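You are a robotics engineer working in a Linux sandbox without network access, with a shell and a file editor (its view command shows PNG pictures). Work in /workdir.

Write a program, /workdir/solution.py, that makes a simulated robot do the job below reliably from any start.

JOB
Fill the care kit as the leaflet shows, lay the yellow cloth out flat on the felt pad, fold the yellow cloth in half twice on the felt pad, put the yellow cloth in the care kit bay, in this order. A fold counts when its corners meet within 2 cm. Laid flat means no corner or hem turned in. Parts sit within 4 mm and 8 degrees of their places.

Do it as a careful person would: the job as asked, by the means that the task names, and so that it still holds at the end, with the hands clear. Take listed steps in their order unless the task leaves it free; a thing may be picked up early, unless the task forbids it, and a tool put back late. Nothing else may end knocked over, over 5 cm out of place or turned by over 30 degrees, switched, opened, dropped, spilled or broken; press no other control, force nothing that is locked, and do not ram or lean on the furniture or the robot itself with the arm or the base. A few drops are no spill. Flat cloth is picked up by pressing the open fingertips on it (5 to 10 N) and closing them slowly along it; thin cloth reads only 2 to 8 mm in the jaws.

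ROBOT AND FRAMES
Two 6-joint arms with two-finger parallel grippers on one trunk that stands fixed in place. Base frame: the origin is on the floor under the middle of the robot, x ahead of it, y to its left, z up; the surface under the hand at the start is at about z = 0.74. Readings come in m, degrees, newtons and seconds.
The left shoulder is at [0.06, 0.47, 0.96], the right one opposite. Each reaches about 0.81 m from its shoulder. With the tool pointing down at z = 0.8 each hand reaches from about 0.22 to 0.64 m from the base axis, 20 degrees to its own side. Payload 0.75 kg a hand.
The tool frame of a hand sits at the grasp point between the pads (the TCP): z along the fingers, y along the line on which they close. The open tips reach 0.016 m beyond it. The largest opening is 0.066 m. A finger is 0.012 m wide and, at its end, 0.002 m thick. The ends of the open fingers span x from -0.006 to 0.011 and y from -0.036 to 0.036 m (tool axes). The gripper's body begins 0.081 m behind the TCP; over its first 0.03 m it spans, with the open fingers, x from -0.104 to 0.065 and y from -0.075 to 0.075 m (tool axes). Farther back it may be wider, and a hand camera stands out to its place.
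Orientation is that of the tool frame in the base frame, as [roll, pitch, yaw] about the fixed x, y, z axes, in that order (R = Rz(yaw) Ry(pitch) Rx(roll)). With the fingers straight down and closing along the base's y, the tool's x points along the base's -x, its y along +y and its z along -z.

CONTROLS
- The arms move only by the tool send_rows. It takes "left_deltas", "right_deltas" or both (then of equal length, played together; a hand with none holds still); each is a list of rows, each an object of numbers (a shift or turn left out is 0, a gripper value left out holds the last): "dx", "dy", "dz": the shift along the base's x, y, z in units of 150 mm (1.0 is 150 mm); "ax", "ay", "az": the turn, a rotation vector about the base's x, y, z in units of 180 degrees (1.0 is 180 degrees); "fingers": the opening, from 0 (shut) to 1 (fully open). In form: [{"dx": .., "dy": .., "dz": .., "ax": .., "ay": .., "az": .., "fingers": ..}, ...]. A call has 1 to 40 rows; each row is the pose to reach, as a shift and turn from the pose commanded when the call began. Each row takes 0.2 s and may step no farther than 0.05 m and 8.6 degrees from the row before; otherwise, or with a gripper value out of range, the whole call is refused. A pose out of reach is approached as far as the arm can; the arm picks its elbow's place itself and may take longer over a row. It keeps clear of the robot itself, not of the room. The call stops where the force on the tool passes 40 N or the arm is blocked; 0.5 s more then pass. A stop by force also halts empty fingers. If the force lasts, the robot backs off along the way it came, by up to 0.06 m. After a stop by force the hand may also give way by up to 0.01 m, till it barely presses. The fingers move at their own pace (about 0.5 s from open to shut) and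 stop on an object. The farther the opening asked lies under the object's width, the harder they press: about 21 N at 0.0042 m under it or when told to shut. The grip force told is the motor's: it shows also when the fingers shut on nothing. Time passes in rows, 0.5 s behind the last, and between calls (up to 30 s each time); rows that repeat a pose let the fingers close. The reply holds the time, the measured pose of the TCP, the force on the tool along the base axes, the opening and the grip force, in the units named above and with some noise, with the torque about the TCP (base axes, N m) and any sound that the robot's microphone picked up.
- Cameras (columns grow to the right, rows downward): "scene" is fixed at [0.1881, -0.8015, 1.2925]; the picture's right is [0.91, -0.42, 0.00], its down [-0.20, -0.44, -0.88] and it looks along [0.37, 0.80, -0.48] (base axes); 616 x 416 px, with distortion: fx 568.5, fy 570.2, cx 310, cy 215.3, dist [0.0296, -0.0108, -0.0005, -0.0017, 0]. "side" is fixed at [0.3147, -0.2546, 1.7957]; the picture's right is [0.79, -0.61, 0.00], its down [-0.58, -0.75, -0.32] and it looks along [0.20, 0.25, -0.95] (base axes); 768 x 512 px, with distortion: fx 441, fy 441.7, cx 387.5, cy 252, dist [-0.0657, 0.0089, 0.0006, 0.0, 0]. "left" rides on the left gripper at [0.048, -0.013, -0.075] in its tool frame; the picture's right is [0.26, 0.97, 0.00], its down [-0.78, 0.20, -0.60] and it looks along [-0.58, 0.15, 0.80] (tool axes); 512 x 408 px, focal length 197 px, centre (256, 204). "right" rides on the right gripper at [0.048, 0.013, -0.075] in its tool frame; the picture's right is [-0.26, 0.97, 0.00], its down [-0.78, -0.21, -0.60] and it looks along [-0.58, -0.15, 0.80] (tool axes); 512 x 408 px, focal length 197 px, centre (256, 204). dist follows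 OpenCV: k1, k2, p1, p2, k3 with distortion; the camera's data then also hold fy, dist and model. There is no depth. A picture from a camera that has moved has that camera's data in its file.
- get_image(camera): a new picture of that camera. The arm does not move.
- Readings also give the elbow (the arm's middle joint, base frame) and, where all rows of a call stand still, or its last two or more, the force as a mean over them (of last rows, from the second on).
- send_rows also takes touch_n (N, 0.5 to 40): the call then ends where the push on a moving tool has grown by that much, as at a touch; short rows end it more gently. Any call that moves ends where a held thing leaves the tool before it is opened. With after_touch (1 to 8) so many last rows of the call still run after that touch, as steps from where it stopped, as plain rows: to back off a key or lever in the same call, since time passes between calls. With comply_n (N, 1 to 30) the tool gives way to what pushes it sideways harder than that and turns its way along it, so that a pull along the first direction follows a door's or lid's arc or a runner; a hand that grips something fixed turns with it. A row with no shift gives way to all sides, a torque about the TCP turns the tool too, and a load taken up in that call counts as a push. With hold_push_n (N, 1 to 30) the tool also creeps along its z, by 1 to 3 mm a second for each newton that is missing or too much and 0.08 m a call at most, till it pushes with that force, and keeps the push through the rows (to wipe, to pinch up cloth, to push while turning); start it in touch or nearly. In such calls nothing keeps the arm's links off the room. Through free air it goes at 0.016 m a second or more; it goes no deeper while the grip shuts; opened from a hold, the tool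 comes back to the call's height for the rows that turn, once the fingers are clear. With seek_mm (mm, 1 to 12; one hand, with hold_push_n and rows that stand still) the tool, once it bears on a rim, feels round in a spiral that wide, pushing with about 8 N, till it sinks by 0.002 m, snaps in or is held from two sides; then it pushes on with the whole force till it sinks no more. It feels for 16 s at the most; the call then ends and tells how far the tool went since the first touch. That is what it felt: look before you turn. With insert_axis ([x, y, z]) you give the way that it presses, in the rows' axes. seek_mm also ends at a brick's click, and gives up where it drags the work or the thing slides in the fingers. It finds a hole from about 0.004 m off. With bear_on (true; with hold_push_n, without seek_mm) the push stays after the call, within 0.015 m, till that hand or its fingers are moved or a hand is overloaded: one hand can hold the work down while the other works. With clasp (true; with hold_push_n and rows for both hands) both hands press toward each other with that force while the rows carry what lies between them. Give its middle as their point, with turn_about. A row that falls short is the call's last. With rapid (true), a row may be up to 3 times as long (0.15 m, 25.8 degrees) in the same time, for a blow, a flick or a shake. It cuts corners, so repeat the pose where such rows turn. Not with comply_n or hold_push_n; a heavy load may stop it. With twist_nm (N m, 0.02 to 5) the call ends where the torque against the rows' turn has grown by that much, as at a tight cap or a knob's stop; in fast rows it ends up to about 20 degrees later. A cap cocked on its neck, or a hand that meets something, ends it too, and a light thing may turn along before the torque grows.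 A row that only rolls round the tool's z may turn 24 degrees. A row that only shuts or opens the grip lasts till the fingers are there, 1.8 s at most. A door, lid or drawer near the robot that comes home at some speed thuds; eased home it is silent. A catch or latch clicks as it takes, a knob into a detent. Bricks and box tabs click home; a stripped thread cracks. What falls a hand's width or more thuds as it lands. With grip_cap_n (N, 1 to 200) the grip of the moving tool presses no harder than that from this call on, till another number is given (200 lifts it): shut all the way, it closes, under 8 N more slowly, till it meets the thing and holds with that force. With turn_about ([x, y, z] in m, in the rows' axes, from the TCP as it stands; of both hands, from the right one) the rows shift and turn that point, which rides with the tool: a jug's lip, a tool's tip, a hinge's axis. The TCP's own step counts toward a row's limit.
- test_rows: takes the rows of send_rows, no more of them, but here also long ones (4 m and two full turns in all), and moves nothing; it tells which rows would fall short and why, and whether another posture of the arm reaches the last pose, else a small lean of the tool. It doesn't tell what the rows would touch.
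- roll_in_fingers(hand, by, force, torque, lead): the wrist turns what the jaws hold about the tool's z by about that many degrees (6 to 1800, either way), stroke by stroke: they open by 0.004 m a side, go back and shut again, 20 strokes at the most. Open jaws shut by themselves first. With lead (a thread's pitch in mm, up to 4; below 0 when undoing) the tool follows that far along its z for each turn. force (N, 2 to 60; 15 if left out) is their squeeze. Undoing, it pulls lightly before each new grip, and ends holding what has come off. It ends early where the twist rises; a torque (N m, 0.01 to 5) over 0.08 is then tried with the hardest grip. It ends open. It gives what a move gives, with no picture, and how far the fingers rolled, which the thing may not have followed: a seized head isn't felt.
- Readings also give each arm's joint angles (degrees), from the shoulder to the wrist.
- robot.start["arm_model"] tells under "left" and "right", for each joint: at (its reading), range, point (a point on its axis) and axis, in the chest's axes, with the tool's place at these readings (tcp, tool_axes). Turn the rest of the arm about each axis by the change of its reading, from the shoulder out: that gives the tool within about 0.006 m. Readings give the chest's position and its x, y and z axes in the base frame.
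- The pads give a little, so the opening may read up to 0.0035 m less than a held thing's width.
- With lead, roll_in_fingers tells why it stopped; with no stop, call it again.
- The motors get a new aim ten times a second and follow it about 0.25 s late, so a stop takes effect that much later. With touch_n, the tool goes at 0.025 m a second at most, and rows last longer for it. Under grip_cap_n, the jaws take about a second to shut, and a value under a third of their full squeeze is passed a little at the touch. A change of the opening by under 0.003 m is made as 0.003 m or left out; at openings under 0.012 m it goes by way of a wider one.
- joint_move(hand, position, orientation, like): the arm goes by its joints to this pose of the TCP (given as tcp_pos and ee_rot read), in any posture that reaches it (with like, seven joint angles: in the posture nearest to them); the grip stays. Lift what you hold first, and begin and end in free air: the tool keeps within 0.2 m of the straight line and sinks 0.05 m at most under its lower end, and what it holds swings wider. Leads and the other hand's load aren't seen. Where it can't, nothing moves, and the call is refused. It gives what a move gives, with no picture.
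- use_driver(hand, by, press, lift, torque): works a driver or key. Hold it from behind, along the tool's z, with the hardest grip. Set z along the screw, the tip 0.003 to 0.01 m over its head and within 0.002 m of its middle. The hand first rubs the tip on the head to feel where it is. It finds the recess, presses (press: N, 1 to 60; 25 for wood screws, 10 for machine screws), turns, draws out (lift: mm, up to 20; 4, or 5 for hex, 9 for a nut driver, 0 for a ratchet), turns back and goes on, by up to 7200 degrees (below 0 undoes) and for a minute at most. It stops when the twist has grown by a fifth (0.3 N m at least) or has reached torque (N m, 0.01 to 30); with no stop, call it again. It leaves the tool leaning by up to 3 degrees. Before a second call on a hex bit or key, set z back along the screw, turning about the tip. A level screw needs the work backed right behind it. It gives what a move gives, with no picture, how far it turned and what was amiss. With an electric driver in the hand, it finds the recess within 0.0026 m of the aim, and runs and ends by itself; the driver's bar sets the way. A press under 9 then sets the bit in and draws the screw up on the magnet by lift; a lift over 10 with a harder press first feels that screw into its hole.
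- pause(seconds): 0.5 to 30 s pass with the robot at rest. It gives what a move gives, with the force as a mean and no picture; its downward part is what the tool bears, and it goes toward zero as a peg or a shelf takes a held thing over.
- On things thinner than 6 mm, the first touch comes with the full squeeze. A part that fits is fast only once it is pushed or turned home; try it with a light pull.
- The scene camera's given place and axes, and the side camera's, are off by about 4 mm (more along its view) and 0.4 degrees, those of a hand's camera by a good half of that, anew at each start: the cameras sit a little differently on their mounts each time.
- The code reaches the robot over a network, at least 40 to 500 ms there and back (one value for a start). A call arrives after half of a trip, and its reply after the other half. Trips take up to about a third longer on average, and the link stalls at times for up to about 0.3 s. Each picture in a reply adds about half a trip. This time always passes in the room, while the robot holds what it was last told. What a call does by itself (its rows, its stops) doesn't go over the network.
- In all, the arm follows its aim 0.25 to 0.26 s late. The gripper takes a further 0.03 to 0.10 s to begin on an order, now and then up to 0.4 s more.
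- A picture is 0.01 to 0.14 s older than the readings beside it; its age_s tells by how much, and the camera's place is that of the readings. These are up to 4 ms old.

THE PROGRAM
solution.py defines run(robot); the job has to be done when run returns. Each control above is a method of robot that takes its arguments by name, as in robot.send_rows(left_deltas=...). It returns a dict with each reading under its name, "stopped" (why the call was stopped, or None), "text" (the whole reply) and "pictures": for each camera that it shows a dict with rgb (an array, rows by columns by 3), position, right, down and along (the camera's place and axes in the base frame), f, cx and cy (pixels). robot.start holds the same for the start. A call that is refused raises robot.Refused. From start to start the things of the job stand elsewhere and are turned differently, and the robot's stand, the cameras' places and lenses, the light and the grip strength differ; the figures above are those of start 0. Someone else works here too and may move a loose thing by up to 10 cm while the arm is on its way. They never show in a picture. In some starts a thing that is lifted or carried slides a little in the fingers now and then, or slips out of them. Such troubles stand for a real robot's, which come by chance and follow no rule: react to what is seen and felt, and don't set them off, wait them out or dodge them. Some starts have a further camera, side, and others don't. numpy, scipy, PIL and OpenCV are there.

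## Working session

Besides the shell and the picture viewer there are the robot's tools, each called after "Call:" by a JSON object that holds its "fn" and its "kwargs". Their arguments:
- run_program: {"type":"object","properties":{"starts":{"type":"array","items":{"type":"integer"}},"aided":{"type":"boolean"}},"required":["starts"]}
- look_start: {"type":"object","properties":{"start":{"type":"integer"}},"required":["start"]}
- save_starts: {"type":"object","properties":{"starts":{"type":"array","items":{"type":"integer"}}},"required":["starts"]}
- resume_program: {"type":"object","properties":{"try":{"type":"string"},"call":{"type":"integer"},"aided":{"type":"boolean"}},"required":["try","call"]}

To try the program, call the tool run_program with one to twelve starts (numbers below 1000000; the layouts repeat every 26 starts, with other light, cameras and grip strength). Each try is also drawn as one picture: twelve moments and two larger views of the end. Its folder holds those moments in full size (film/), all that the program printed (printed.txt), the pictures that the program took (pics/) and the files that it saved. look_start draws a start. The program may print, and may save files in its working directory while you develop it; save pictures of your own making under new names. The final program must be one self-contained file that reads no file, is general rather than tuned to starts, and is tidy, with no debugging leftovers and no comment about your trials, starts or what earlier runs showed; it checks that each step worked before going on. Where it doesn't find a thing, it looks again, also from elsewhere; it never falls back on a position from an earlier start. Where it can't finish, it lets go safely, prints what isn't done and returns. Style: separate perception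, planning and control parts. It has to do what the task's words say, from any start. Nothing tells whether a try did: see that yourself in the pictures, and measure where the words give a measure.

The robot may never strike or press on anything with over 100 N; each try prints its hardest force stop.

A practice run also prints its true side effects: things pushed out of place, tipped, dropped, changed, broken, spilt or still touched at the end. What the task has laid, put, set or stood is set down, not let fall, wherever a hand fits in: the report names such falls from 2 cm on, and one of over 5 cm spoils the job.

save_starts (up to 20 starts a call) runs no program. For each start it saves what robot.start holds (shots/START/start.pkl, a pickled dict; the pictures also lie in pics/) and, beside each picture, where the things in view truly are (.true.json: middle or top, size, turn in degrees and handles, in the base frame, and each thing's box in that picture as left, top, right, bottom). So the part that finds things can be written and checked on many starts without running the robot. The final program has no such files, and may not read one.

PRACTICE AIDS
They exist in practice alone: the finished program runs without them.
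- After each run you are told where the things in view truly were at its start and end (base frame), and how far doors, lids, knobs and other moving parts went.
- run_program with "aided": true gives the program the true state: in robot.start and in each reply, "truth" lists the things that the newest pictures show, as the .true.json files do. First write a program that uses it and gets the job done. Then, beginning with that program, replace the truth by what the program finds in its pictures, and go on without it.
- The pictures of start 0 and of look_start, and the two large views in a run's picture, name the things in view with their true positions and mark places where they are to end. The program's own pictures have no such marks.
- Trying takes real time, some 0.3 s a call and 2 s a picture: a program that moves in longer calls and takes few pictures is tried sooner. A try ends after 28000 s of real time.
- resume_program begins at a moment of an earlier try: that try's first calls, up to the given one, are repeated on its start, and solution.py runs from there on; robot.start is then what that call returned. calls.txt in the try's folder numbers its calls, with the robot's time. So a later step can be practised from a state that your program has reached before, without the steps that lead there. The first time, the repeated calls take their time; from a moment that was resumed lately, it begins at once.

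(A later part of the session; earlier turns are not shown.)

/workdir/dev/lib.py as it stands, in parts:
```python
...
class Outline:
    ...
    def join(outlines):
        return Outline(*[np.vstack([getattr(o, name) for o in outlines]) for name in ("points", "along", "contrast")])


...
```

```bash
cd /workdir/runs; cat > ../dev/seq.py <<'E'
import sys,re,glob
for f in sorted(glob.glob(f'/workdir/runs/{sys.argv[1]}_start*/log.txt')):
    s=f.split('start')[1].split('/')[0]
    if len(sys.argv)>2 and s not in sys.argv[2].split(','): continue
    out=[]
    for l in open(f).read().split('\n'):
        m=re.match(r'\[(\d+)\] t=(\d+) (\w+)',l)
        if m and m[3] in('take_lowest','lay_flat','slide','put_down','fold_once','fold_again','stow'): out.append(f'[{m[1]} t{m[2]} {m[3][:6]}]')
        if l.startswith('shape'):
            m=re.match(r'shape (\S+) \[.*?\] (\[.*?\]) \S+ (\[.*?\])',l); d=l[l.rfind("["):-1].strip('[]').split(', ')
            a=float(m[1]); tr='' if len(d)<6 else 'd'+d[4] if a>.6 else f'F{d[0]},{d[1]} max{d[5]}'
            out.append(f'\n  {a:.2f}{m[2]}{m[3]} {tr}'.replace(', ',' '))
        if l.startswith('  mend'): out.append(re.sub(r'\s+',' ',l[6:l.rfind('[')]).replace('.',''))
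        if l.startswith('  spread'): out.append('sp'+l[8:])
        if l.startswith('MISHAP'): out.append('!'+l[7:50])
        if l.startswith(('FILLED','DONE','TIME')): out.append(l[:14]+l[l.rfind('['):])
        if l.startswith('  NOT SEATED'): out.append(l)
    print('==',s,' '.join(out))
E
python ../dev/seq.py 150
```

```text
== 182 !the cork rubbing block is not in the finger FILLED 463.6 [[] 
  0.20[87 184 72 135][1.0 2.1 0.4 2.4] F40,89 max181 [314 t489 take_l] sp 0.6 True [372 t628 lay_fl] 
  0.92[271 260 255 261][1.2 0.6 2.9 0.4] d344  True 29 [-32 -27] [-27 -31]  
  0.70[270 220 215 261][1.0 0.5 0.7 0.2] d282  False 07 [-76 -74] [-77 -78]  
  0.97[272 281 274 265][1.1 0.5 0.6 0.4] d380 [413 t710 slide] 
  0.97[279 280 273 269][0.8 0.6 0.8 0.3] d378 [425 t728 fold_o] 
  0.50[140 289 138 263][0.7 0.5 0.8 2.4] F12,23 max279 [490 t844 fold_a] 
  0.26[139 139 139 138][1.0 0.8 1.0 0.5] F10,11 max24 [526 t902 stow] 
  0.26[114 149 146 145][1.8 0.5 0.8 0.4] F5,20 max32 [549 t936 stow] 
  0.26[117 149 148 146][1.4 0.6 0.7 0.4] F5,20 max31 DONE 967.6 (0.[5, 20, 23, 23, 24, 31]) FILLED 970.8 [[]
== 183 FILLED 435.7 [[] 
  0.21[84 133 111 135][1.2 2.5 1.9 2.4] F40,89 max181 [297 t468 take_l] !the cloth is not in the fingers [300 t485 put_do] 
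  0.40[156 180 98 243][0.7 1.1 0.7 inf] F48,77 max199 [313 t510 take_l] !stopped (right hand): the force on the tool [321 t534 put_do] 
  0.33[128 145 88 223][0.6 1.2 inf 2.2] F57,95 max188 [335 t561 take_l] sp 0.68 True [390 t692 lay_fl] 
  0.97[273 244 283 275][0.4 0.5 0.9 0.6] d340  True 09 [ 2 -36] [ -7 -29]  
  0.88[274 222 258 276][0.3 0.6 0.5 0.5] d331  False 05 [-17 -50] [-22 -49]  
  0.99[278 277 261 275][0.3 0.5 1.6 0.7] d369 [428 t766 slide] 
  0.98[280 279 249 267][0.4 0.6 1.5 1.0] d361  True 15 [-26 3] [-13 -14]  
  0.93[281 242 243 270][0.5 0.5 2.4 0.9] d328  False 24 [-32 -34] [-35 -33]  
  1.00[280 281 261 276][0.5 0.5 1.8 0.7] d371 [463 t819 fold_o] 
  0.50[141 287 137 273][0.4 0.7 0.6 0.7] F5,6 max266 [527 t939 fold_a] 
  0.26[138 140 142 137][0.4 0.6 0.9 0.6] F5,15 max30 [563 t998 stow] 
  0.33[90 140 175 185][2.2 0.4 2.3 1.4] F27,31 max170 !the cloth is out of reach [587 t1036 put_do] 
  0.34[93 142 193 183][2.4 0.5 0.8 0.5] F27,31 max170 !the cloth is out of reach [591 t1044 put_do] 
  0.34[130 140 158 182][1.8 0.5 1.4 1.2] F27,31 max170 !the cloth is out of reach [593 t1046 put_do] 
  0.34[131 162 129 181][2.0 0.6 3.8 1.2] F27,31 max170 !the cloth is out of reach [595 t1049 put_do] 
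  0.34[131 165 146 180][2.3 0.7 0.8 1.1] F27,31 max170 !the cloth is out of reach [597 t1052 put_do] 
  0.34[92 138 190 183][2.6 0.5 1.1 0.6] F27,31 max170 !the cloth is out of reach [599 t1054 put_do] 
  0.34[131 143 148 180][2.2 0.7 1.4 1.2] F27,31 max170 !the cloth is out of reach [601 t1057 put_do] 
  0.34[93 142 193 182][2.6 0.6 1.5 0.6] F27,31 max170 !the cloth is out of reach [603 t1059 put_do] 
  0.34[130 141 150 182][1.9 0.6 1.0 1.3] F27,31 max170 !the cloth is out of reach [605 t1062 put_do] 
  0.34[131 164 146 181][2.1 0.5 0.3 1.2] F27,31 max170 !the cloth is out of reach [607 t1064 put_do] 
  0.35[131 165 145 181][2.2 0.7 0.2 1.2] F27,31 max170 !the cloth is out of reach [609 t1067 put_do] 
  0.34[130 141 152 182][1.8 0.7 1.2 1.3] F27,31 max170 !the cloth is out of reach [611 t1070 put_do] 
  0.34[131 141 155 180][2.0 0.6 1.3 1.2] F27,31 max170 !the cloth is out of reach [613 t1072 put_do] 
  0.34[131 166 146 183][1.7 0.6 4.3 1.1] F27,31 max170 !the cloth is out of reach [615 t1075 put_do] 
  0.34[130 141 149 181][1.9 0.5 1.4 1.2] F27,31 max170 !the cloth is out of reach [617 t1078 put_do] 
  0.34[131 145 154 181][2.0 0.6 3.0 1.2] F27,31 max170 !the cloth is out of reach [619 t1080 put_do] 
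  0.34[131 142 149 176][2.7 0.6 1.0 1.1] F27,31 max170 !the cloth is out of reach [621 t1084 put_do] 
  0.34[93 161 183 183][2.5 0.8 8.4 0.5] F27,31 max170 !the cloth is out of reach [623 t1086 put_do] 
  0.34[131 164 145 181][1.9 0.6 0.2 1.2] F27,31 max170 !the cloth is out of reach [625 t1088 put_do] 
  0.34[131 162 147 179][2.5 0.7 7.9 0.9] F27,31 max170 !the cloth is out of reach [627 t1091 put_do] 
  0.35[131 164 146 183][1.5 0.6 0.2 1.3] F27,31 max170 !the cloth is out of reach [629 t1094 put_do] 
  0.34[89 157 163 184][2.8 0.6 2.2 0.6] F27,31 max170 !the cloth is out of reach [631 t1097 put_do] 
  0.34[131 156 163 144][2.2 0.6 2.9 0.6] F27,31 max170 !the cloth is out of reach [633 t1100 put_do] 
  0.34[131 143 158 178][2.4 0.5 2.4 1.2] F27,31 max170 !the cloth is out of reach [635 t1103 put_do] 
  0.34[131 140 156 181][2.0 0.7 2.7 1.1] F27,31 max170 !the cloth is out of reach [637 t1106 put_do] 
  0.34[131 163 145 179][2.3 0.6 inf 1.2] F27,31 max170 !the cloth is out of reach [639 t1108 put_do] 
  0.34[131 143 151 180][2.1 0.7 1.7 1.2] F27,31 max170 !the cloth is out of reach [641 t1111 put_do] 
  0.34[131 164 146 182][1.8 0.6 0.3 1.2] F27,31 max170 !the cloth is out of reach [643 t1113 put_do] 
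  0.34[131 161 178 144][2.2 0.7 4.7 0.5] F27,31 max170 !the cloth is out of reach [645 t1116 put_do] 
  0.34[131 139 150 181][2.0 0.6 1.1 1.2] F27,31 max170 !the cloth is out of reach [647 t1118 put_do] 
  0.34[94 160 175 182][2.5 0.6 4.3 0.7] F27,31 max170 !the cloth is out of reach [649 t1121 put_do] 
  0.34[131 142 149 180][2.1 0.6 1.0 1.1] F27,31 max170 !the cloth is out of reach [651 t1124 put_do] 
  0.34[131 141 151 182][2.0 0.6 0.7 1.2] F27,31 max170 !the cloth is out of reach [653 t1126 put_do] 
  0.34[131 145 153 184][1.5 0.5 2.8 1.2] F27,31 max170 !the cloth is out of reach [655 t1128 put_do] 
  0.34[131 140 193 144][2.1 0.6 0.9 0.5] F27,31 max170 !the cloth is out of reach [657 t1131 put_do] 
  0.34[131 143 151 181][2.1 0.7 1.3 1.1] F27,31 max170 !the cloth is out of reach [659 t1133 put_do] 
  0.34[93 158 168 183][2.6 0.6 3.4 0.6] F27,31 max170 !the cloth is out of reach [661 t1136 put_do] 
  0.34[131 145 146 182][2.0 0.7 1.1 1.1] F27,31 max170 !the cloth is out of reach [663 t1139 put_do] 
  0.34[131 165 146 180][2.2 0.7 inf 1.1] F27,31 max170 !the cloth is out of reach [665 t1142 put_do] 
  0.34[131 142 154 179][2.3 0.8 1.0 1.2] F27,31 max170 !the cloth is out of reach [667 t1144 put_do] 
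  0.34[131 164 145 181][2.0 0.6 0.3 1.2] F27,31 max170 !the cloth is out of reach [669 t1147 put_do] 
  0.34[131 160 137 181][2.0 0.5 4.9 1.2] F27,31 max170 !the cloth is out of reach [671 t1150 put_do] 
  0.34[131 147 152 180][2.2 0.5 1.6 1.1] F27,31 max170 !the cloth is out of reach [673 t1152 put_do] 
  0.34[131 160 127 183][1.7 0.6 3.7 1.2] F27,31 max170 !the cloth is out of reach [675 t1155 put_do] 
  0.34[131 138 151 183][1.7 0.6 1.3 1.2] F27,31 max170 !the cloth is out of reach [677 t1158 put_do] 
  0.34[131 143 151 182][1.9 0.7 1.0 1.2] F27,31 max170 !the cloth is out of reach [679 t1160 put_do] 
  0.34[131 143 147 181][2.0 0.7 1.9 1.2] F27,31 max170 !the cloth is out of reach [681 t1163 put_do] 
  0.34[131 141 151 182][1.7 0.6 1.0 1.2] F27,31 max170 !the cloth is out of reach [683 t1165 put_do] 
  0.34[94 160 185 182][2.6 0.7 7.4 0.6] F27,31 max170 !the cloth is out of reach [685 t1168 put_do] 
  0.34[132 160 127 179][2.3 0.6 4.0 1.2] F27,31 max170 !the cloth is out of reach [687 t1170 put_do] 
  0.34[94 143 187 182][2.5 0.5 1.6 0.4] F27,31 max170 !the cloth is out of reach [689 t1173 put_do] 
  0.34[93 161 179 183][2.6 0.7 4.6 0.5] F27,31 max170 !the cloth is out of reach [691 t1175 put_do] 
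  0.34[132 146 152 181][2.1 0.6 4.2 1.2] F27,31 max170 !the cloth is out of reach [693 t1178 put_do] 
  0.34[131 141 150 181][2.1 0.7 1.2 1.0] F27,31 max170 !the cloth is out of reach [695 t1180 put_do] 
  0.35[131 165 145 180][2.3 0.6 0.4 1.2] F27,31 max170 !the cloth is out of reach [697 t1183 put_do] 
  0.34[130 164 145 183][1.7 0.5 inf 1.2] F27,31 max170 !the cloth is out of reach [699 t1185 put_do] 
  0.34[94 158 167 183][2.4 0.7 3.3 0.5] F27,31 max170 !the cloth is out of reach [701 t1188 put_do] 
  0.34[131 146 154 182][1.8 0.6 2.1 1.2] F27,31 max170 !the cloth is out of reach [703 t1191 put_do] 
  0.34[131 138 152 181][2.0 0.6 0.9 1.2] F27,31 max170 !the cloth is out of reach [705 t1193 put_do] 
  0.34[90 143 195 184][2.8 0.5 1.1 0.5] F27,31 max170 !the cloth is out of reach [707 t1196 put_do] 
  0.34[131 143 151 183][1.9 0.7 1.5 1.0] F27,31 max170 !the cloth is out of reach [709 t1198 put_do] 
  0.34[92 160 180 183][2.6 0.5 4.3 0.6] F27,31 max170 !the cloth is out of reach [711 t1201 put_do] 
  0.34[131 142 191 147][1.6 0.5 1.3 0.6] F27,31 max170 !the cloth is out of reach [713 t1203 put_do] 
  0.34[131 140 151 181][2.0 0.7 0.9 1.2] F27,31 max170 !the cloth is out of reach [715 t1206 put_do] 
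  0.34[131 164 145 182][1.9 0.7 inf 1.2] F27,31 max170 !the cloth is out of reach [717 t1208 put_do] 
  0.34[132 163 146 179][2.3 0.6 inf 1.1] F27,31 max170 !the cloth is out of reach [719 t1211 put_do] 
  0.34[93 159 169 182][2.6 0.7 3.7 0.5] F27,31 max170 !the cloth is out of reach [721 t1214 put_do] 
  0.34[93 142 192 183][2.6 0.7 1.0 0.6] F27,31 max170 !the cloth is out of reach [723 t1216 put_do] 
  0.34[94 138 193 182][2.5 0.7 1.1 0.6] F27,31 max170 !the cloth is out of reach [725 t1218 put_do] 
  0.34[131 150 151 181][2.0 0.6 2.9 1.2] F27,31 max170 !the cloth is out of reach [727 t1221 put_do] 
  0.34[93 143 193 183][2.5 0.6 0.7 0.5] F27,31 max170 !the cloth is out of reach [729 t1224 put_do] 
  0.34[131 150 151 180][2.3 0.7 2.2 1.2] F27,31 max170 !the cloth is out of reach [731 t1226 put_do] 
  0.34[131 143 151 181][1.9 0.6 0.8 1.2] F27,31 max170 !the cloth is out of reach [733 t1229 put_do] 
  0.35[131 164 146 183][1.6 0.6 0.3 1.1] F27,31 max170 !the cloth is out of reach [735 t1232 put_do] 
  0.34[131 142 152 181][2.1 0.6 0.7 1.2] F27,31 max170 !the cloth is out of reach [737 t1234 put_do] 
  0.34[93 138 193 183][2.4 0.7 1.0 0.5] F27,31 max170 !the cloth is out of reach [739 t1237 put_do] 
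  0.34[131 154 150 181][2.1 0.7 2.7 1.1] F27,31 max170 !the cloth is out of reach [741 t1239 put_do] 
  0.34[131 142 150 182][1.9 0.6 0.8 1.2] F27,31 max170 !the cloth is out of reach [743 t1242 put_do] 
  0.34[131 143 152 181][2.0 0.7 1.1 1.2] F27,31 max170 !the cloth is out of reach [745 t1244 put_do] 
  0.34[131 144 152 178][2.4 0.7 1.1 1.2] F27,31 max170 !the cloth is out of reach [747 t1246 put_do] 
  0.34[131 138 148 183][1.8 0.6 2.6 1.1] F27,31 max170 !the cloth is out of reach [749 t1249 put_do] 
  0.34[131 142 151 183][1.6 0.7 0.8 1.1] F27,31 max170 !the cloth is out of reach [751 t1252 put_do] 
  0.34[130 143 152 182][1.8 0.6 1.0 1.2] F27,31 max170 !the cloth is out of reach [753 t1254 put_do] 
  0.34[131 146 153 178][2.5 0.5 2.2 1.2] F27,31 max170 !the cloth is out of reach [755 t1257 put_do] 
  0.34[131 143 151 180][2.0 0.7 0.7 1.2] F27,31 max170 !the cloth is out of reach [757 t1260 put_do] 
  0.34[131 140 151 184][1.7 0.6 1.6 1.2] F27,31 max170 !the cloth is out of reach [759 t1262 put_do] 
  0.34[131 164 145 182][1.8 0.6 0.9 1.2] F27,31 max170 !the cloth is out of reach [761 t1265 put_do] 
  0.34[131 152 152 182][1.9 0.6 3.5 1.2] F27,31 max170 !the cloth is out of reach [763 t1267 put_do] 
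  0.34[131 144 151 180][2.2 0.7 0.8 1.2] F27,31 max170 !the cloth is out of reach [765 t1270 put_do] 
  0.34[132 127 164 178][2.5 0.8 3.5 1.1] F27,31 max170 !the cloth is out of reach [767 t1272 put_do] 
  0.34[92 142 192 183][2.8 0.7 1.3 0.4] F27,31 max170 !the cloth is out of reach [769 t1275 put_do] 
  0.34[131 164 146 183][1.7 0.6 inf 1.2] F27,31 max170 !the cloth is out of reach [771 t1277 put_do] 
  0.34[93 141 194 183][2.7 0.7 1.0 0.6] F27,31 max170 !the cloth is out of reach [773 t1280 put_do] 
  0.34[131 143 152 184][1.6 0.7 1.1 1.1] F27,31 max170 !the cloth is out of reach [775 t1283 put_do] 
  0.35[131 164 145 183][1.7 0.5 0.3 1.2] F27,31 max170 !the cloth is out of reach [777 t1286 put_do] 
  0.34[130 138 147 179][2.3 0.5 1.9 1.2] F27,31 max170 !the cloth is out of reach [779 t1288 put_do] 
  0.34[132 141 152 180][2.2 0.6 1.0 1.1] F27,31 max170 !the cloth is out of reach [781 t1291 put_do] 
  0.34[131 147 155 181][2.0 0.5 2.2 1.2] F27,31 max170 !the cloth is out of reach [783 t1294 put_do] 
  0.34[131 144 149 182][2.0 0.6 0.9 1.0] F27,31 max170 !the cloth is out of reach [785 t1296 put_do] 
  0.35[131 164 145 181][2.0 0.6 0.2 1.2] F27,31 max170 !the cloth is out of reach [787 t1299 put_do] 
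  0.34[89 157 161 184][2.8 0.6 2.3 0.4] F27,31 max170 !the cloth is out of reach [789 t1302 put_do] 
  0.34[131 142 150 183][1.7 0.5 1.0 1.1] F27,31 max170 !the cloth is out of reach [791 t1305 put_do] 
  0.34[93 143 185 183][2.6 0.6 1.1 0.5] F27,31 max170 !the cloth is out of reach [793 t1307 put_do] 
  0.34[94 158 163 182][2.6 0.7 2.5 0.5] F27,31 max170 !the cloth is out of reach [795 t1310 put_do] 
  0.34[131 165 145 181][2.0 0.5 0.7 1.2] F27,31 max170 !the cloth is out of reach [797 t1312 put_do] 
  0.35[131 164 144 181][2.0 0.6 0.2 1.3] F27,31 max170 !the cloth is out of reach [799 t1316 put_do] 
  0.34[130 142 151 182][1.7 0.5 0.7 1.2] F27,31 max170 !the cloth is out of reach [801 t1318 put_do] 
  0.34[131 153 150 180][2.1 0.6 3.3 1.2] F27,31 max170 !the cloth is out of reach [803 t1321 put_do] 
  0.34[132 164 144 181][1.9 0.6 0.7 1.2] F27,31 max170 !the cloth is out of reach [805 t1324 put_do] 
  0.34[132 138 152 179][2.2 0.7 1.0 1.1] F27,31 max170 !the cloth is out of reach [807 t1327 put_do] 
  0.34[91 142 191 183][2.6 0.6 1.3 0.5] F27,31 max170 !the cloth is out of reach [809 t1330 put_do] 
  0.34[131 151 153 182][1.9 0.6 2.1 1.2] F27,31 max170 !the cloth is out of reach [811 t1332 put_do] 
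  0.34[130 139 151 183][1.8 0.6 0.9 1.2] F27,31 max170 !the cloth is out of reach [813 t1335 put_do] 
  0.34[92 157 158 182][2.6 0.5 2.2 0.6] F27,31 max170 !the cloth is out of reach [815 t1338 put_do] 
  0.34[132 154 149 180][2.2 0.6 2.9 1.2] F27,31 max170 !the cloth is out of reach [817 t1340 put_do] 
  0.34[131 160 129 180][2.2 0.6 4.5 1.1] F27,31 max170 !the cloth is out of reach [819 t1342 put_do] 
  0.34[92 143 194 183][2.6 0.6 1.0 0.5] F27,31 max170 !the cloth is out of reach [821 t1345 put_do] 
  0.34[131 150 152 180][2.2 0.6 2.4 1.1] F27,31 max170 !the cloth is out of reach [823 t1348 put_do] 
  0.34[131 165 145 182][1.7 0.6 0.3 1.3] F27,31 max170 !the cloth is out of reach [825 t1350 put_do] 
  0.34[131 164 142 181][2.0 0.7 4.6 1.3] F27,31 max170 !the cloth is out of reach [827 t1353 put_do] 
  0.34[131 148 152 180][2.2 0.6 7.2 1.2] F27,31 max170 !the cloth is out of reach [829 t1356 put_do] 
  0.34[131 146 155 183][1.9 0.6 3.8 1.2] F27,31 max170 !the cloth is out of reach [831 t1358 put_do] 
  0.34[130 162 131 180][2.2 0.6 3.4 1.2] F27,31 max170 !the cloth is out of reach [833 t1361 put_do] 
  0.34[93 143 194 183][2.5 0.7 1.3 0.6] F27,31 max170 !the cloth is out of reach [835 t1364 put_do] 
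  0.35[132 164 145 180][2.3 0.7 0.3 1.2] F27,31 max170 !the cloth is out of reach [837 t1367 put_do] 
  0.34[130 163 145 183][1.6 0.6 inf 1.2] F27,31 max170 !the cloth is out of reach [839 t1369 put_do] 
  0.35[131 164 145 180][2.2 0.6 0.2 1.1] F27,31 max170 !the cloth is out of reach [841 t1372 put_do] 
  0.34[131 144 192 143][2.3 0.7 1.1 0.5] F27,31 max170 !the cloth is out of reach [843 t1375 put_do] 
  0.34[131 136 156 180][2.1 0.6 1.3 1.2] F27,31 max170 !the cloth is out of reach [845 t1378 put_do] 
  0.34[93 161 183 183][2.6 0.6 213.0 0.6] F27,31 max170 !the cloth is out of reach [847 t1380 put_do] 
< truncated lines 154-422 >
...3 161][0.6 0.7 3.1 2.8] F10,32 max67 !the cloth is out of reach [958 t1688 put_do] 
  0.32[343 57 313 162][0.4 27.6 2.6 3.1] F10,32 max67 !the cloth is out of reach [960 t1691 put_do] 
  0.33[344 57 322 166][0.5 3.6 2.8 1.7] F10,32 max67 !the cloth is out of reach [962 t1693 put_do] 
  0.30[312 69 319 164][0.4 0.7 2.7 51.8] F10,32 max67 !the cloth is out of reach [964 t1696 put_do] 
  0.30[310 68 313 161][0.4 0.7 3.7 2.7] F10,32 max67 !the cloth is out of reach [966 t1699 put_do] 
  0.33[346 57 322 166][0.6 2.9 3.8 1.7] F10,32 max67 !the cloth is out of reach [968 t1702 put_do] 
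  0.31[309 65 314 160][0.4 0.9 3.7 2.8] F10,32 max67 !the cloth is out of reach [970 t1705 put_do] 
  0.31[308 67 314 157][0.8 0.5 2.3 2.8] F10,32 max67 !the cloth is out of reach [972 t1708 put_do] 
  0.31[308 68 321 162][0.6 0.6 3.5 1.8] F10,32 max67 !the cloth is out of reach [974 t1710 put_do] 
  0.33[344 57 323 168][0.6 5.0 3.3 1.8] F10,32 max67 !the cloth is out of reach [976 t1713 put_do] 
  0.32[313 70 311 160][0.4 0.8 2.8 2.3] F10,32 max67 !the cloth is out of reach [978 t1716 put_do] 
  0.29[309 67 304 155][0.6 0.9 2.7 1.6] F10,32 max67 !the cloth is out of reach [980 t1719 put_do] 
  0.28[310 67 302 154][0.5 0.8 3.3 1.5] F10,32 max67 !the cloth is out of reach [982 t1722 put_do] 
  0.32[347 58 323 166][0.7 6.2 2.9 1.9] F10,32 max67 !the cloth is out of reach [984 t1725 put_do] 
  0.32[310 71 324 167][0.5 0.5 2.2 1.7] F10,32 max67 !the cloth is out of reach [986 t1727 put_do] 
  0.31[312 69 313 160][0.6 0.5 3.1 2.5] F10,32 max67 !the cloth is out of reach [988 t1730 put_do] 
  0.32[347 58 323 166][0.6 3.5 2.9 1.7] F10,32 max67 !the cloth is out of reach [990 t1733 put_do] 
  0.32[343 57 311 159][0.4 4.4 2.5 2.3] F10,32 max67 !the cloth is out of reach [992 t1735 put_do] 
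  0.31[310 71 298 156][0.4 0.8 3.6 1.7] F10,32 max67 !the cloth is out of reach [994 t1738 put_do] 
  0.31[311 67 314 160][0.3 0.5 1.8 2.7] F10,32 max67 !the cloth is out of reach [996 t1740 put_do] 
  0.31[310 69 315 161][0.4 0.4 2.6 3.0] F10,32 max67 !the cloth is out of reach [998 t1743 put_do] 
  0.33[345 58 321 166][0.5 10.2 3.1 1.6] F10,32 max67 !the cloth is out of reach [1000 t1746 put_do] 
  0.27[116 135 142 166][1.1 0.6 0.5 0.5] F10,32 max67 [1009 t1764 take_l] !the cloth is out of reach [1035 t1838 put_do] 
  0.32[85 362 32 301][1.6 0.4 1.6 1.8] F77,108 max356 [1049 t1871 take_l] !the cloth is out of reach [1062 t1912 put_do] TIME (0.22, [[[65, 91, 125, 131, 147, 207])
== 186   NOT SEATED cork rubbing block !a pose is out of reach !the cork rubbing block is not found !the cork rubbing block is not found !the cork rubbing block is not found !the cork rubbing block is not found !the cork rubbing block is not found !the cork rubbing block is not found !the cork rubbing block is not found !the cork rubbing block is not found FILLED 1301.6 ['cork rubbing block'] 
  0.20[85 186 73 135][1.1 2.2 0.7 2.5] F40,89 max181 [721 t1325 take_l] !the cloth is not in the fingers [741 t1383 put_do] 
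  0.39[171 144 104 259][1.3 1.7 inf 0.9] F89,102 max238 [758 t1416 take_l] !stopped (right hand): the force on the tool [766 t1439 put_do] 
  0.29[90 185 97 243][1.7 2.8 4.2 0.8] F73,80 max205 [781 t1465 take_l] !stopped (right hand): the force on the tool [789 t1488 put_do] 
  0.24[96 156 122 173][1.0 2.6 0.8 1.3] F41,48 max181 [803 t1519 take_l] sp 0.44 True [861 t1646 lay_fl] 
  0.86[271 237 237 275][0.6 1.6 0.5 0.5] d348  True 05 [-21 -21] [-19 -24]  
  0.72[270 151 244 278][0.7 1.2 3.3 0.7] d292  False 33 [-24 -98] [-42 -81]  
  0.74[257 188 232 265][0.7 1.8 2.1 0.5] d292 [916 t1741 lay_fl] 
  0.90[256 249 269 264][2.8 2.3 0.9 0.4] d349  True 23 [-27 -20] [-25 -22]  
  0.76[219 199 271 265][2.0 2.0 0.5 0.5] d273  False 20 [-86 -69] [-77 -80]  !the cloth is out of reach [944 t1795 put_do] 
  0.76[218 200 271 264][2.0 2.0 0.5 0.5] d273 [953 t1812 take_l] TIME (0.27, [[[77, 98, 126, 153, 160, 234])
== 187 FILLED 518.3 [[] 
  0.20[83 135 107 135][1.2 2.2 2.4 2.5] F40,89 max181 [295 t546 take_l] sp 0.47 True [349 t688 lay_fl] 
  0.85[275 213 276 267][0.3 0.8 0.5 0.4] d339  True 08 [-56 2] [-51 -17]  
  0.72[251 156 275 272][0.3 0.4 0.7 0.5] d308  False 04 [-97 -18] [-94 -26]  !the cloth is out of reach [375 t752 put_do] 
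  0.72[252 156 275 273][0.3 0.4 0.6 0.4] d308 [390 t782 lay_fl] 
  0.88[273 215 276 273][0.3 1.3 0.5 0.5] d332  True 13 [-56 -3] [-51 -11]  
  0.75[271 146 274 270][0.4 0.9 0.5 0.3] d313  False 09 [-107 -2] [-83 -49]  !the cloth is out of reach [418 t850 put_do] 
  0.75[270 146 274 270][0.3 1.1 0.7 0.2] d313 !the cloth is not in the fingers [442 t910 put_do] 
  0.79[271 182 265 266][0.4 0.8 0.5 1.2] d332 [461 t948 lay_fl] 
  0.93[252 265 275 274][0.4 0.6 0.6 0.5] d365  False 06 [ -7 -19] [-11 -16]  
  0.91[254 277 268 272][0.4 0.7 0.7 0.3] d369  True 04 [-23 -4] [-23 -8]  
  0.91[247 277 269 272][0.5 0.5 0.5 0.4] d367  False 05 [-27 -2] [-27 -6]  
  0.94[257 275 275 274][0.3 0.7 0.7 0.5] d371 [513 t1060 slide] 
  0.98[277 272 276 273][0.3 0.6 0.6 0.4] d383 [527 t1084 slide] 
  0.98[281 280 271 273][0.5 0.8 0.8 0.4] d383 [537 t1103 fold_o] !the lower corners don't lie open [576 t1202 put_do] 
  0.44[151 237 105 252][0.4 0.5 1.0 2.3] F23,126 max261 [587 t1222 fold_a] 
  0.24[141 113 149 130][2.8 0.8 0.4 0.5] F16,19 max106 [627 t1302 take_l] !the end of the cloth is out of reach [640 t1345 put_do] 
  0.17[60 114 120 139][1.4 1.2 2.8 0.7] F17,18 max53 [654 t1376 take_l] !the end of the cloth is out of reach [667 t1419 put_do] 
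  0.16[69 140 83 116][1.7 1.2 1.5 0.6] F23,23 max73 [682 t1451 take_l] !the end of the cloth is out of reach [695 t1494 put_do] 
  0.14[50 103 107 121][1.7 1.4 inf 0.8] F5,31 max81 [709 t1525 take_l] !the end of the cloth is out of reach [722 t1568 put_do] 
  0.15[132 83 72 98][1.4 1.4 inf 2.9] F30,40 max89 [737 t1600 take_l] !the cloth is out of reach [750 t1642 put_do] 
  0.17[46 152 109 166][1.2 1.2 1.5 1.1] F28,39 max153 [764 t1672 take_l] TIME (0.18, [[[46, 76, 109, 121, 129, 195])
== 188 FILLED 413.8 [[] 
  0.21[82 138 109 135][1.0 2.6 2.3 2.6] F40,89 max181 [293 t438 take_l] sp 0.54 True [348 t558 lay_fl] 
  0.96[271 265 277 272][0.3 0.7 0.8 0.5] d375 [362 t596 slide] 
  0.97[277 278 270 272][0.4 0.8 0.8 0.3] d377 [373 t611 fold_o] !the lower corners don't lie open [399 t673 put_do] 
  0.52[139 283 149 278][0.7 0.5 1.4 0.6] F95,105 max295 [410 t688 fold_a] 
  0.26[136 130 146 141][0.6 0.8 1.6 0.4] F30,53 max115 [445 t742 stow] 
  0.25[145 142 141 139][0.4 2.8 1.2 0.5] F29,60 max129 [468 t773 stow] 
  0.24[127 130 137 129][0.8 1.6 1.6 0.3] F24,56 max117 DONE 800.9 (0.[24, 56, 66, 95, 117, 117]) FILLED 804.8 [[]
== 190 FILLED 430.6 [[] 
  0.20[85 186 71 137][1.0 2.0 0.7 2.4] F40,89 max181 [277 t462 take_l] sp 0.47 True [331 t594 lay_fl] 
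  0.93[269 258 237 272][0.2 0.5 2.4 0.4] d342  True 24 [-43 -23] [-37 -31]  
  0.71[271 224 191 272][0.2 0.4 0.7 0.2] d284  False 07 [-88 -62] [-89 -66]  
  0.97[273 282 276 272][0.2 0.5 0.8 0.3] d385 [372 t676 slide] 
  0.97[271 277 271 272][0.2 0.6 0.8 0.3] d381 [382 t691 slide] 
  0.94[277 265 237 272][0.3 0.6 2.2 0.3] d346  True 22 [-45 -20] [-41 -26]  
  0.72[278 237 185 274][0.4 0.7 0.6 0.5] d289  False 06 [-90 -51] [-89 -57]  
  0.99[276 278 279 277][0.3 0.8 0.9 0.3] d383 [417 t746 fold_o] !the cloth is not in the fingers [438 t796 put_do] 
  0.49[139 282 137 275][0.5 0.5 0.9 0.6] F14,19 max274 [450 t814 fold_a] 
  0.26[140 137 145 142][0.7 0.4 0.6 0.6] F5,9 max18 [484 t872 stow] 
  0.27[139 141 140 147][0.4 0.5 0.9 0.9] F4,10 max18 DONE 910.5 (0.[4, 10, 11, 14, 15, 18]) FILLED 914.3 [[]
== 191 FILLED 556.3 [[] 
  0.20[87 186 73 135][1.2 2.1 0.7 2.6] F40,89 max181 !the corner is no longer where it was [337 t572 put_do] 
  0.21[84 186 73 137][1.0 2.6 0.7 2.6] F40,89 max181 [347 t590 take_l] !the cloth is out of reach [360 t630 put_do] 
  0.17[48 149 93 137][1.2 0.5 3.4 1.1] F61,63 max130 [379 t667 take_l] sp 0.28 False [436 t810 lay_fl] 
  0.65[272 109 271 251][2.2 1.6 1.0 0.9] d269 [460 t872 take_l] sp 0.64 True [514 t1005 lay_fl] 
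  0.91[261 259 267 267][0.2 1.0 1.0 1.4] d350 [529 t1046 slide] 
  0.92[262 258 274 270][0.3 1.1 1.0 1.0] d356 [540 t1064 slide] 
  0.93[258 267 274 269][0.3 0.9 0.9 1.0] d359 [550 t1080 slide] 
  0.95[270 270 271 266][0.3 1.1 1.1 1.2] d369 [560 t1098 slide] 
  0.93[247 262 274 266][0.3 1.5 1.0 0.8] d340  True 15 [-19 -33] [-25 -31]  
  0.72[205 218 274 266][0.5 inf 1.1 0.8] d277  False inf [-70 -78] [-71 -78]  
  0.97[280 269 275 271][0.3 1.4 0.9 0.7] d374 [598 t1160 slide] 
  0.95[256 267 278 269][0.4 1.2 0.9 0.6] d354  True 12 [-12 -23] [-15 -20]  
  0.84[266 189 278 269][0.5 1.8 1.1 0.6] d290  False 18 [-91 -25] [-54 -67]  !the cloth is out of reach [621 t1194 put_do] 
  0.83[266 187 277 269][0.4 2.2 0.8 0.7] d290  True 22 [-93 -26] [-56 -67]  
  0.61[180 211 249 252][0.5 inf 1.0 1.2] d255  False inf [ -80 -105] [ -81 -105]  !the cloth is out of reach [635 t1216 put_do] 
  0.61[161 225 250 253][0.5 1.0 1.0 1.2] d255 [644 t1239 take_l] sp 0.43 False [699 t1375 lay_fl] 
  0.71[181 294 248 232][1.8 41.1 1.3 2.1] d267 [721 t1432 take_l] sp 0.3 False [783 t1579 lay_fl] !the cloth is not in the fingers [784 t1586 put_do] 
  0.43[297 54 230 202][0.7 inf 1.3 0.5] F65,157 max328 [803 t1641 take_l] TIME (0.44, [[[65, 152, 182, 191, 244, 328])
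== 193 FILLED 534.3 [[] 
  0.20[84 133 109 136][1.2 2.2 2.1 2.3] F40,89 max181 [286 t565 take_l] sp 0.41 True [342 t721 lay_fl] 
  0.98[274 276 272 271][0.3 0.3 1.1 0.4] d382 [358 t772 slide] 
  0.98[277 276 274 270][0.5 0.7 1.0 0.4] d380 [368 t791 fold_o] 
  0.50[138 289 133 278][0.3 0.7 0.8 0.6] F6,9 max275 [420 t908 fold_a] 
  0.26[137 137 142 140][0.3 0.6 1.1 0.5] F4,5 max22 [453 t976 stow] 
  0.33[121 154 165 170][0.7 0.4 3.4 inf] F5,16 max150 [484 t1040 take_l] !the cloth is out of reach [512 t1126 put_do] 
  0.24[56 330 0 320][2.0 1.9 4.0 4.0] F65,76 max334 [526 t1164 take_l] !the cloth is out of reach [539 t1209 put_do] 
  0.24[157 98 112 168][2.4 2.4 1.7 1.7] F45,53 max158 [553 t1241 take_l] sp 0.66 True [606 t1388 lay_fl] 
  0.96[266 275 257 266][0.6 0.3 2.5 0.5] d357  True 25 [-26 -9] [-22 -13]  
  0.92[268 254 240 266][0.6 0.3 2.1 0.6] d322  False 21 [-44 -32] [-43 -34]  
  0.96[274 261 269 264][0.7 0.5 2.4 0.4] d357  True 24 [-12 -20] [-14 -20]  
  0.93[273 245 245 265][0.6 0.4 2.5 0.4] d327  False 25 [-36 -37] [-36 -38]  
  0.97[276 264 274 264][0.6 0.4 1.9 0.6] d362 [670 t1524 slide] 
  0.96[277 260 258 263][0.6 0.5 2.4 0.4] d342  True 24 [-25 -24] [-27 -24]  
  0.79[275 247 200 262][0.9 0.5 1.1 0.4] d296  False 11 [-86 -50] [-77 -57]  
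  0.99[277 277 268 270][0.8 0.4 1.2 0.4] d382 [706 t1594 fold_o] 
  0.50[138 286 139 260][0.8 0.4 0.4 1.2] F8,21 max274 [758 t1714 fold_a] 
  0.26[140 138 142 137][1.2 0.8 0.9 0.4] F6,6 max11 [798 t1794 stow] !the cloth is no longer where it was [816 t1827 put_do] 
  0.24[122 141 144 136][1.0 0.9 0.7 0.3] F7,9 max16 [824 t1843 stow] !the cloth is no longer where it was [843 t1881 put_do] 
  0.23[110 137 143 137][1.0 0.5 1.0 0.7] F4,8 max13 [851 t1898 stow] 
  0.25[111 136 158 148][0.7 0.6 1.0 0.6] F5,10 max25 !the cloth is out of reach [873 t1942 put_do] 
  0.24[111 134 155 146][0.7 0.6 1.2 0.7] F5,10 max25 !the cloth is out of reach [876 t1947 put_do] 
  0.25[112 133 154 144][0.8 0.6 1.2 0.9] F5,10 max25 !the cloth is out of reach [878 t1951 put_do] 
  0.24[111 133 156 142][0.8 0.5 1.2 0.8] F5,10 max25 !the cloth is out of reach [880 t1954 put_do] 
  0.24[111 133 157 143][0.9 0.6 1.3 0.8] F5,10 max25 !the cloth is out of reach [882 t1958 put_do] 
  0.24[110 134 155 142][0.9 0.5 1.2 0.6] F5,10 max25 !the cloth is out of reach [884 t1962 put_do] 
  0.25[113 134 156 146][0.7 0.5 1.2 0.6] F5,10 max25 !the cloth is out of reach [886 t1965 put_do] 
  0.25[112 133 157 147][0.8 0.6 1.3 0.7] F5,10 max25 !the cloth is out of reach [888 t1969 put_do] 
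  0.24[112 134 155 146][0.7 0.4 1.1 0.6] F5,10 max25 !the cloth is out of reach [890 t1973 put_do] 
  0.24[112 133 155 146][0.7 0.5 1.1 0.7] F5,10 max25 !the cloth is out of reach [892 t1976 put_do] 
  0.24[112 133 157 142][0.8 0.6 1.2 0.8] F5,10 max25 !the cloth is out of reach [894 t1980 put_do] 
  0.24[113 133 155 147][0.8 0.6 1.2 0.8] F5,10 max25 !the cloth is out of reach [896 t1984 put_do] 
  0.24[112 133 155 146][0.7 0.5 1.2 0.6] F5,10 max25 !the cloth is out of reach [898 t1987 put_do] 
  0.24[110 132 155 142][0.9 0.4 1.3 0.5] F5,10 max25 !the cloth is out of reach [900 t1991 put_do] 
  0.25[111 134 156 142][1.0 0.5 1.1 0.7] F5,10 max25 !the cloth is out of reach [902 t1994 put_do] 
  0.24[112 133 153 144][0.8 0.7 1.1 0.8] F5,10 max25 !the cloth is out of reach [904 t1998 put_do] 
  0.25[112 133 154 144][0.8 0.5 1.2 0.9] F5,10 max25 !the cloth is out of reach [906 t2002 put_do] TIME (0.23, [[[5, 10, 11, 15, 18, 25])
== 194 FILLED 464.1 [[] 
  0.20[87 133 105 136][1.1 2.1 2.3 2.5] F40,89 max181 [298 t493 take_l] sp 0.34 False [350 t617 lay_fl] 
  0.87[277 218 265 275][0.3 0.6 1.8 0.3] d344  True 18 [-15 -57] [-17 -57]  
  0.80[275 203 253 273][0.3 0.5 0.6 0.3] d331  False 06 [-20 -65] [-27 -64]  
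  0.97[274 276 275 270][0.4 0.6 0.8 0.6] d386 [390 t697 slide] 
  0.98[276 277 277 272][0.3 0.6 0.7 0.5] d385 [404 t717 slide] 
  0.98[279 279 273 271][0.3 0.7 0.6 0.5] d384 [414 t733 fold_o] !the lower corners don't lie open [466 t840 put_do] 
  0.55[155 286 154 276][0.4 0.5 0.5 0.4] F85,88 max284 [477 t858 fold_a] 
  0.29[155 139 167 143][0.4 0.7 1.3 0.5] F20,53 max92 [513 t928 take_l] sp 0.58 True [570 t1062 lay_fl] 
  0.97[276 274 263 271][0.2 0.7 1.0 0.4] d379 [585 t1103 slide] 
  0.96[275 275 253 269][0.4 0.7 1.3 0.4] d354  True 13 [-27 -6] [-21 -11]  
  0.87[279 245 224 268][0.4 0.5 inf 0.4] d325  False inf [-54 -37] [-51 -41]  
  0.97[277 279 267 274][0.5 0.6 0.7 0.3] d384 [621 t1157 fold_o] !the lower corners don't lie open [647 t1225 put_do] 
  0.55[140 287 157 279][0.4 0.5 0.9 0.6] F58,93 max304 [666 t1261 take_l] sp 0.4 False [721 t1390 lay_fl] 
  0.77[269 218 271 230][0.7 0.7 0.8 0.4] d325 [742 t1444 take_l] sp 0.28 False [797 t1580 lay_fl] 
  0.74[200 257 266 256][4.7 0.7 0.4 0.8] d312 [819 t1635 take_l] TIME (0.33, [[[73, 147, 169, 229, 267, 335])
== 196 FILLED 571.2 [[] 
  0.20[86 186 72 136][1.1 2.0 0.7 2.4] F40,89 max181 [332 t604 take_l] sp 0.53 True [387 t750 lay_fl] 
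  0.90[264 254 249 271][1.2 0.7 2.3 0.5] d339  True 23 [-34 -28] [-31 -31]  
  0.69[268 156 239 273][1.2 0.7 inf 0.3] d274  False inf [ -63 -124] [ -74 -114]  
  0.81[276 166 274 267][1.1 0.7 inf 0.4] d291 [439 t859 take_l] !a pose is out of reach [469 t939 put_do] 
  0.37[96 288 64 291][3.3 0.7 0.4 0.3] F83,123 max294 [492 t991 take_l] sp 0.58 False !the cloth is out of reach [538 t1112 put_do] 
  0.65[236 223 246 191][1.6 1.3 1.2 0.7] d245 [554 t1146 take_l] sp 0.32 False [609 t1300 lay_fl] 
  0.63[270 168 271 196][0.7 0.6 0.9 0.7] d289 [633 t1364 take_l] sp 0.52 False !the cloth is out of reach [680 t1495 put_do] 
  0.65[245 197 221 241][0.3 inf 1.1 2.1] d238 [695 t1528 take_l] sp 0.5 True [757 t1687 lay_fl] TIME (0.9, [[0[246, 252, 262, 263, 340, 383])
```

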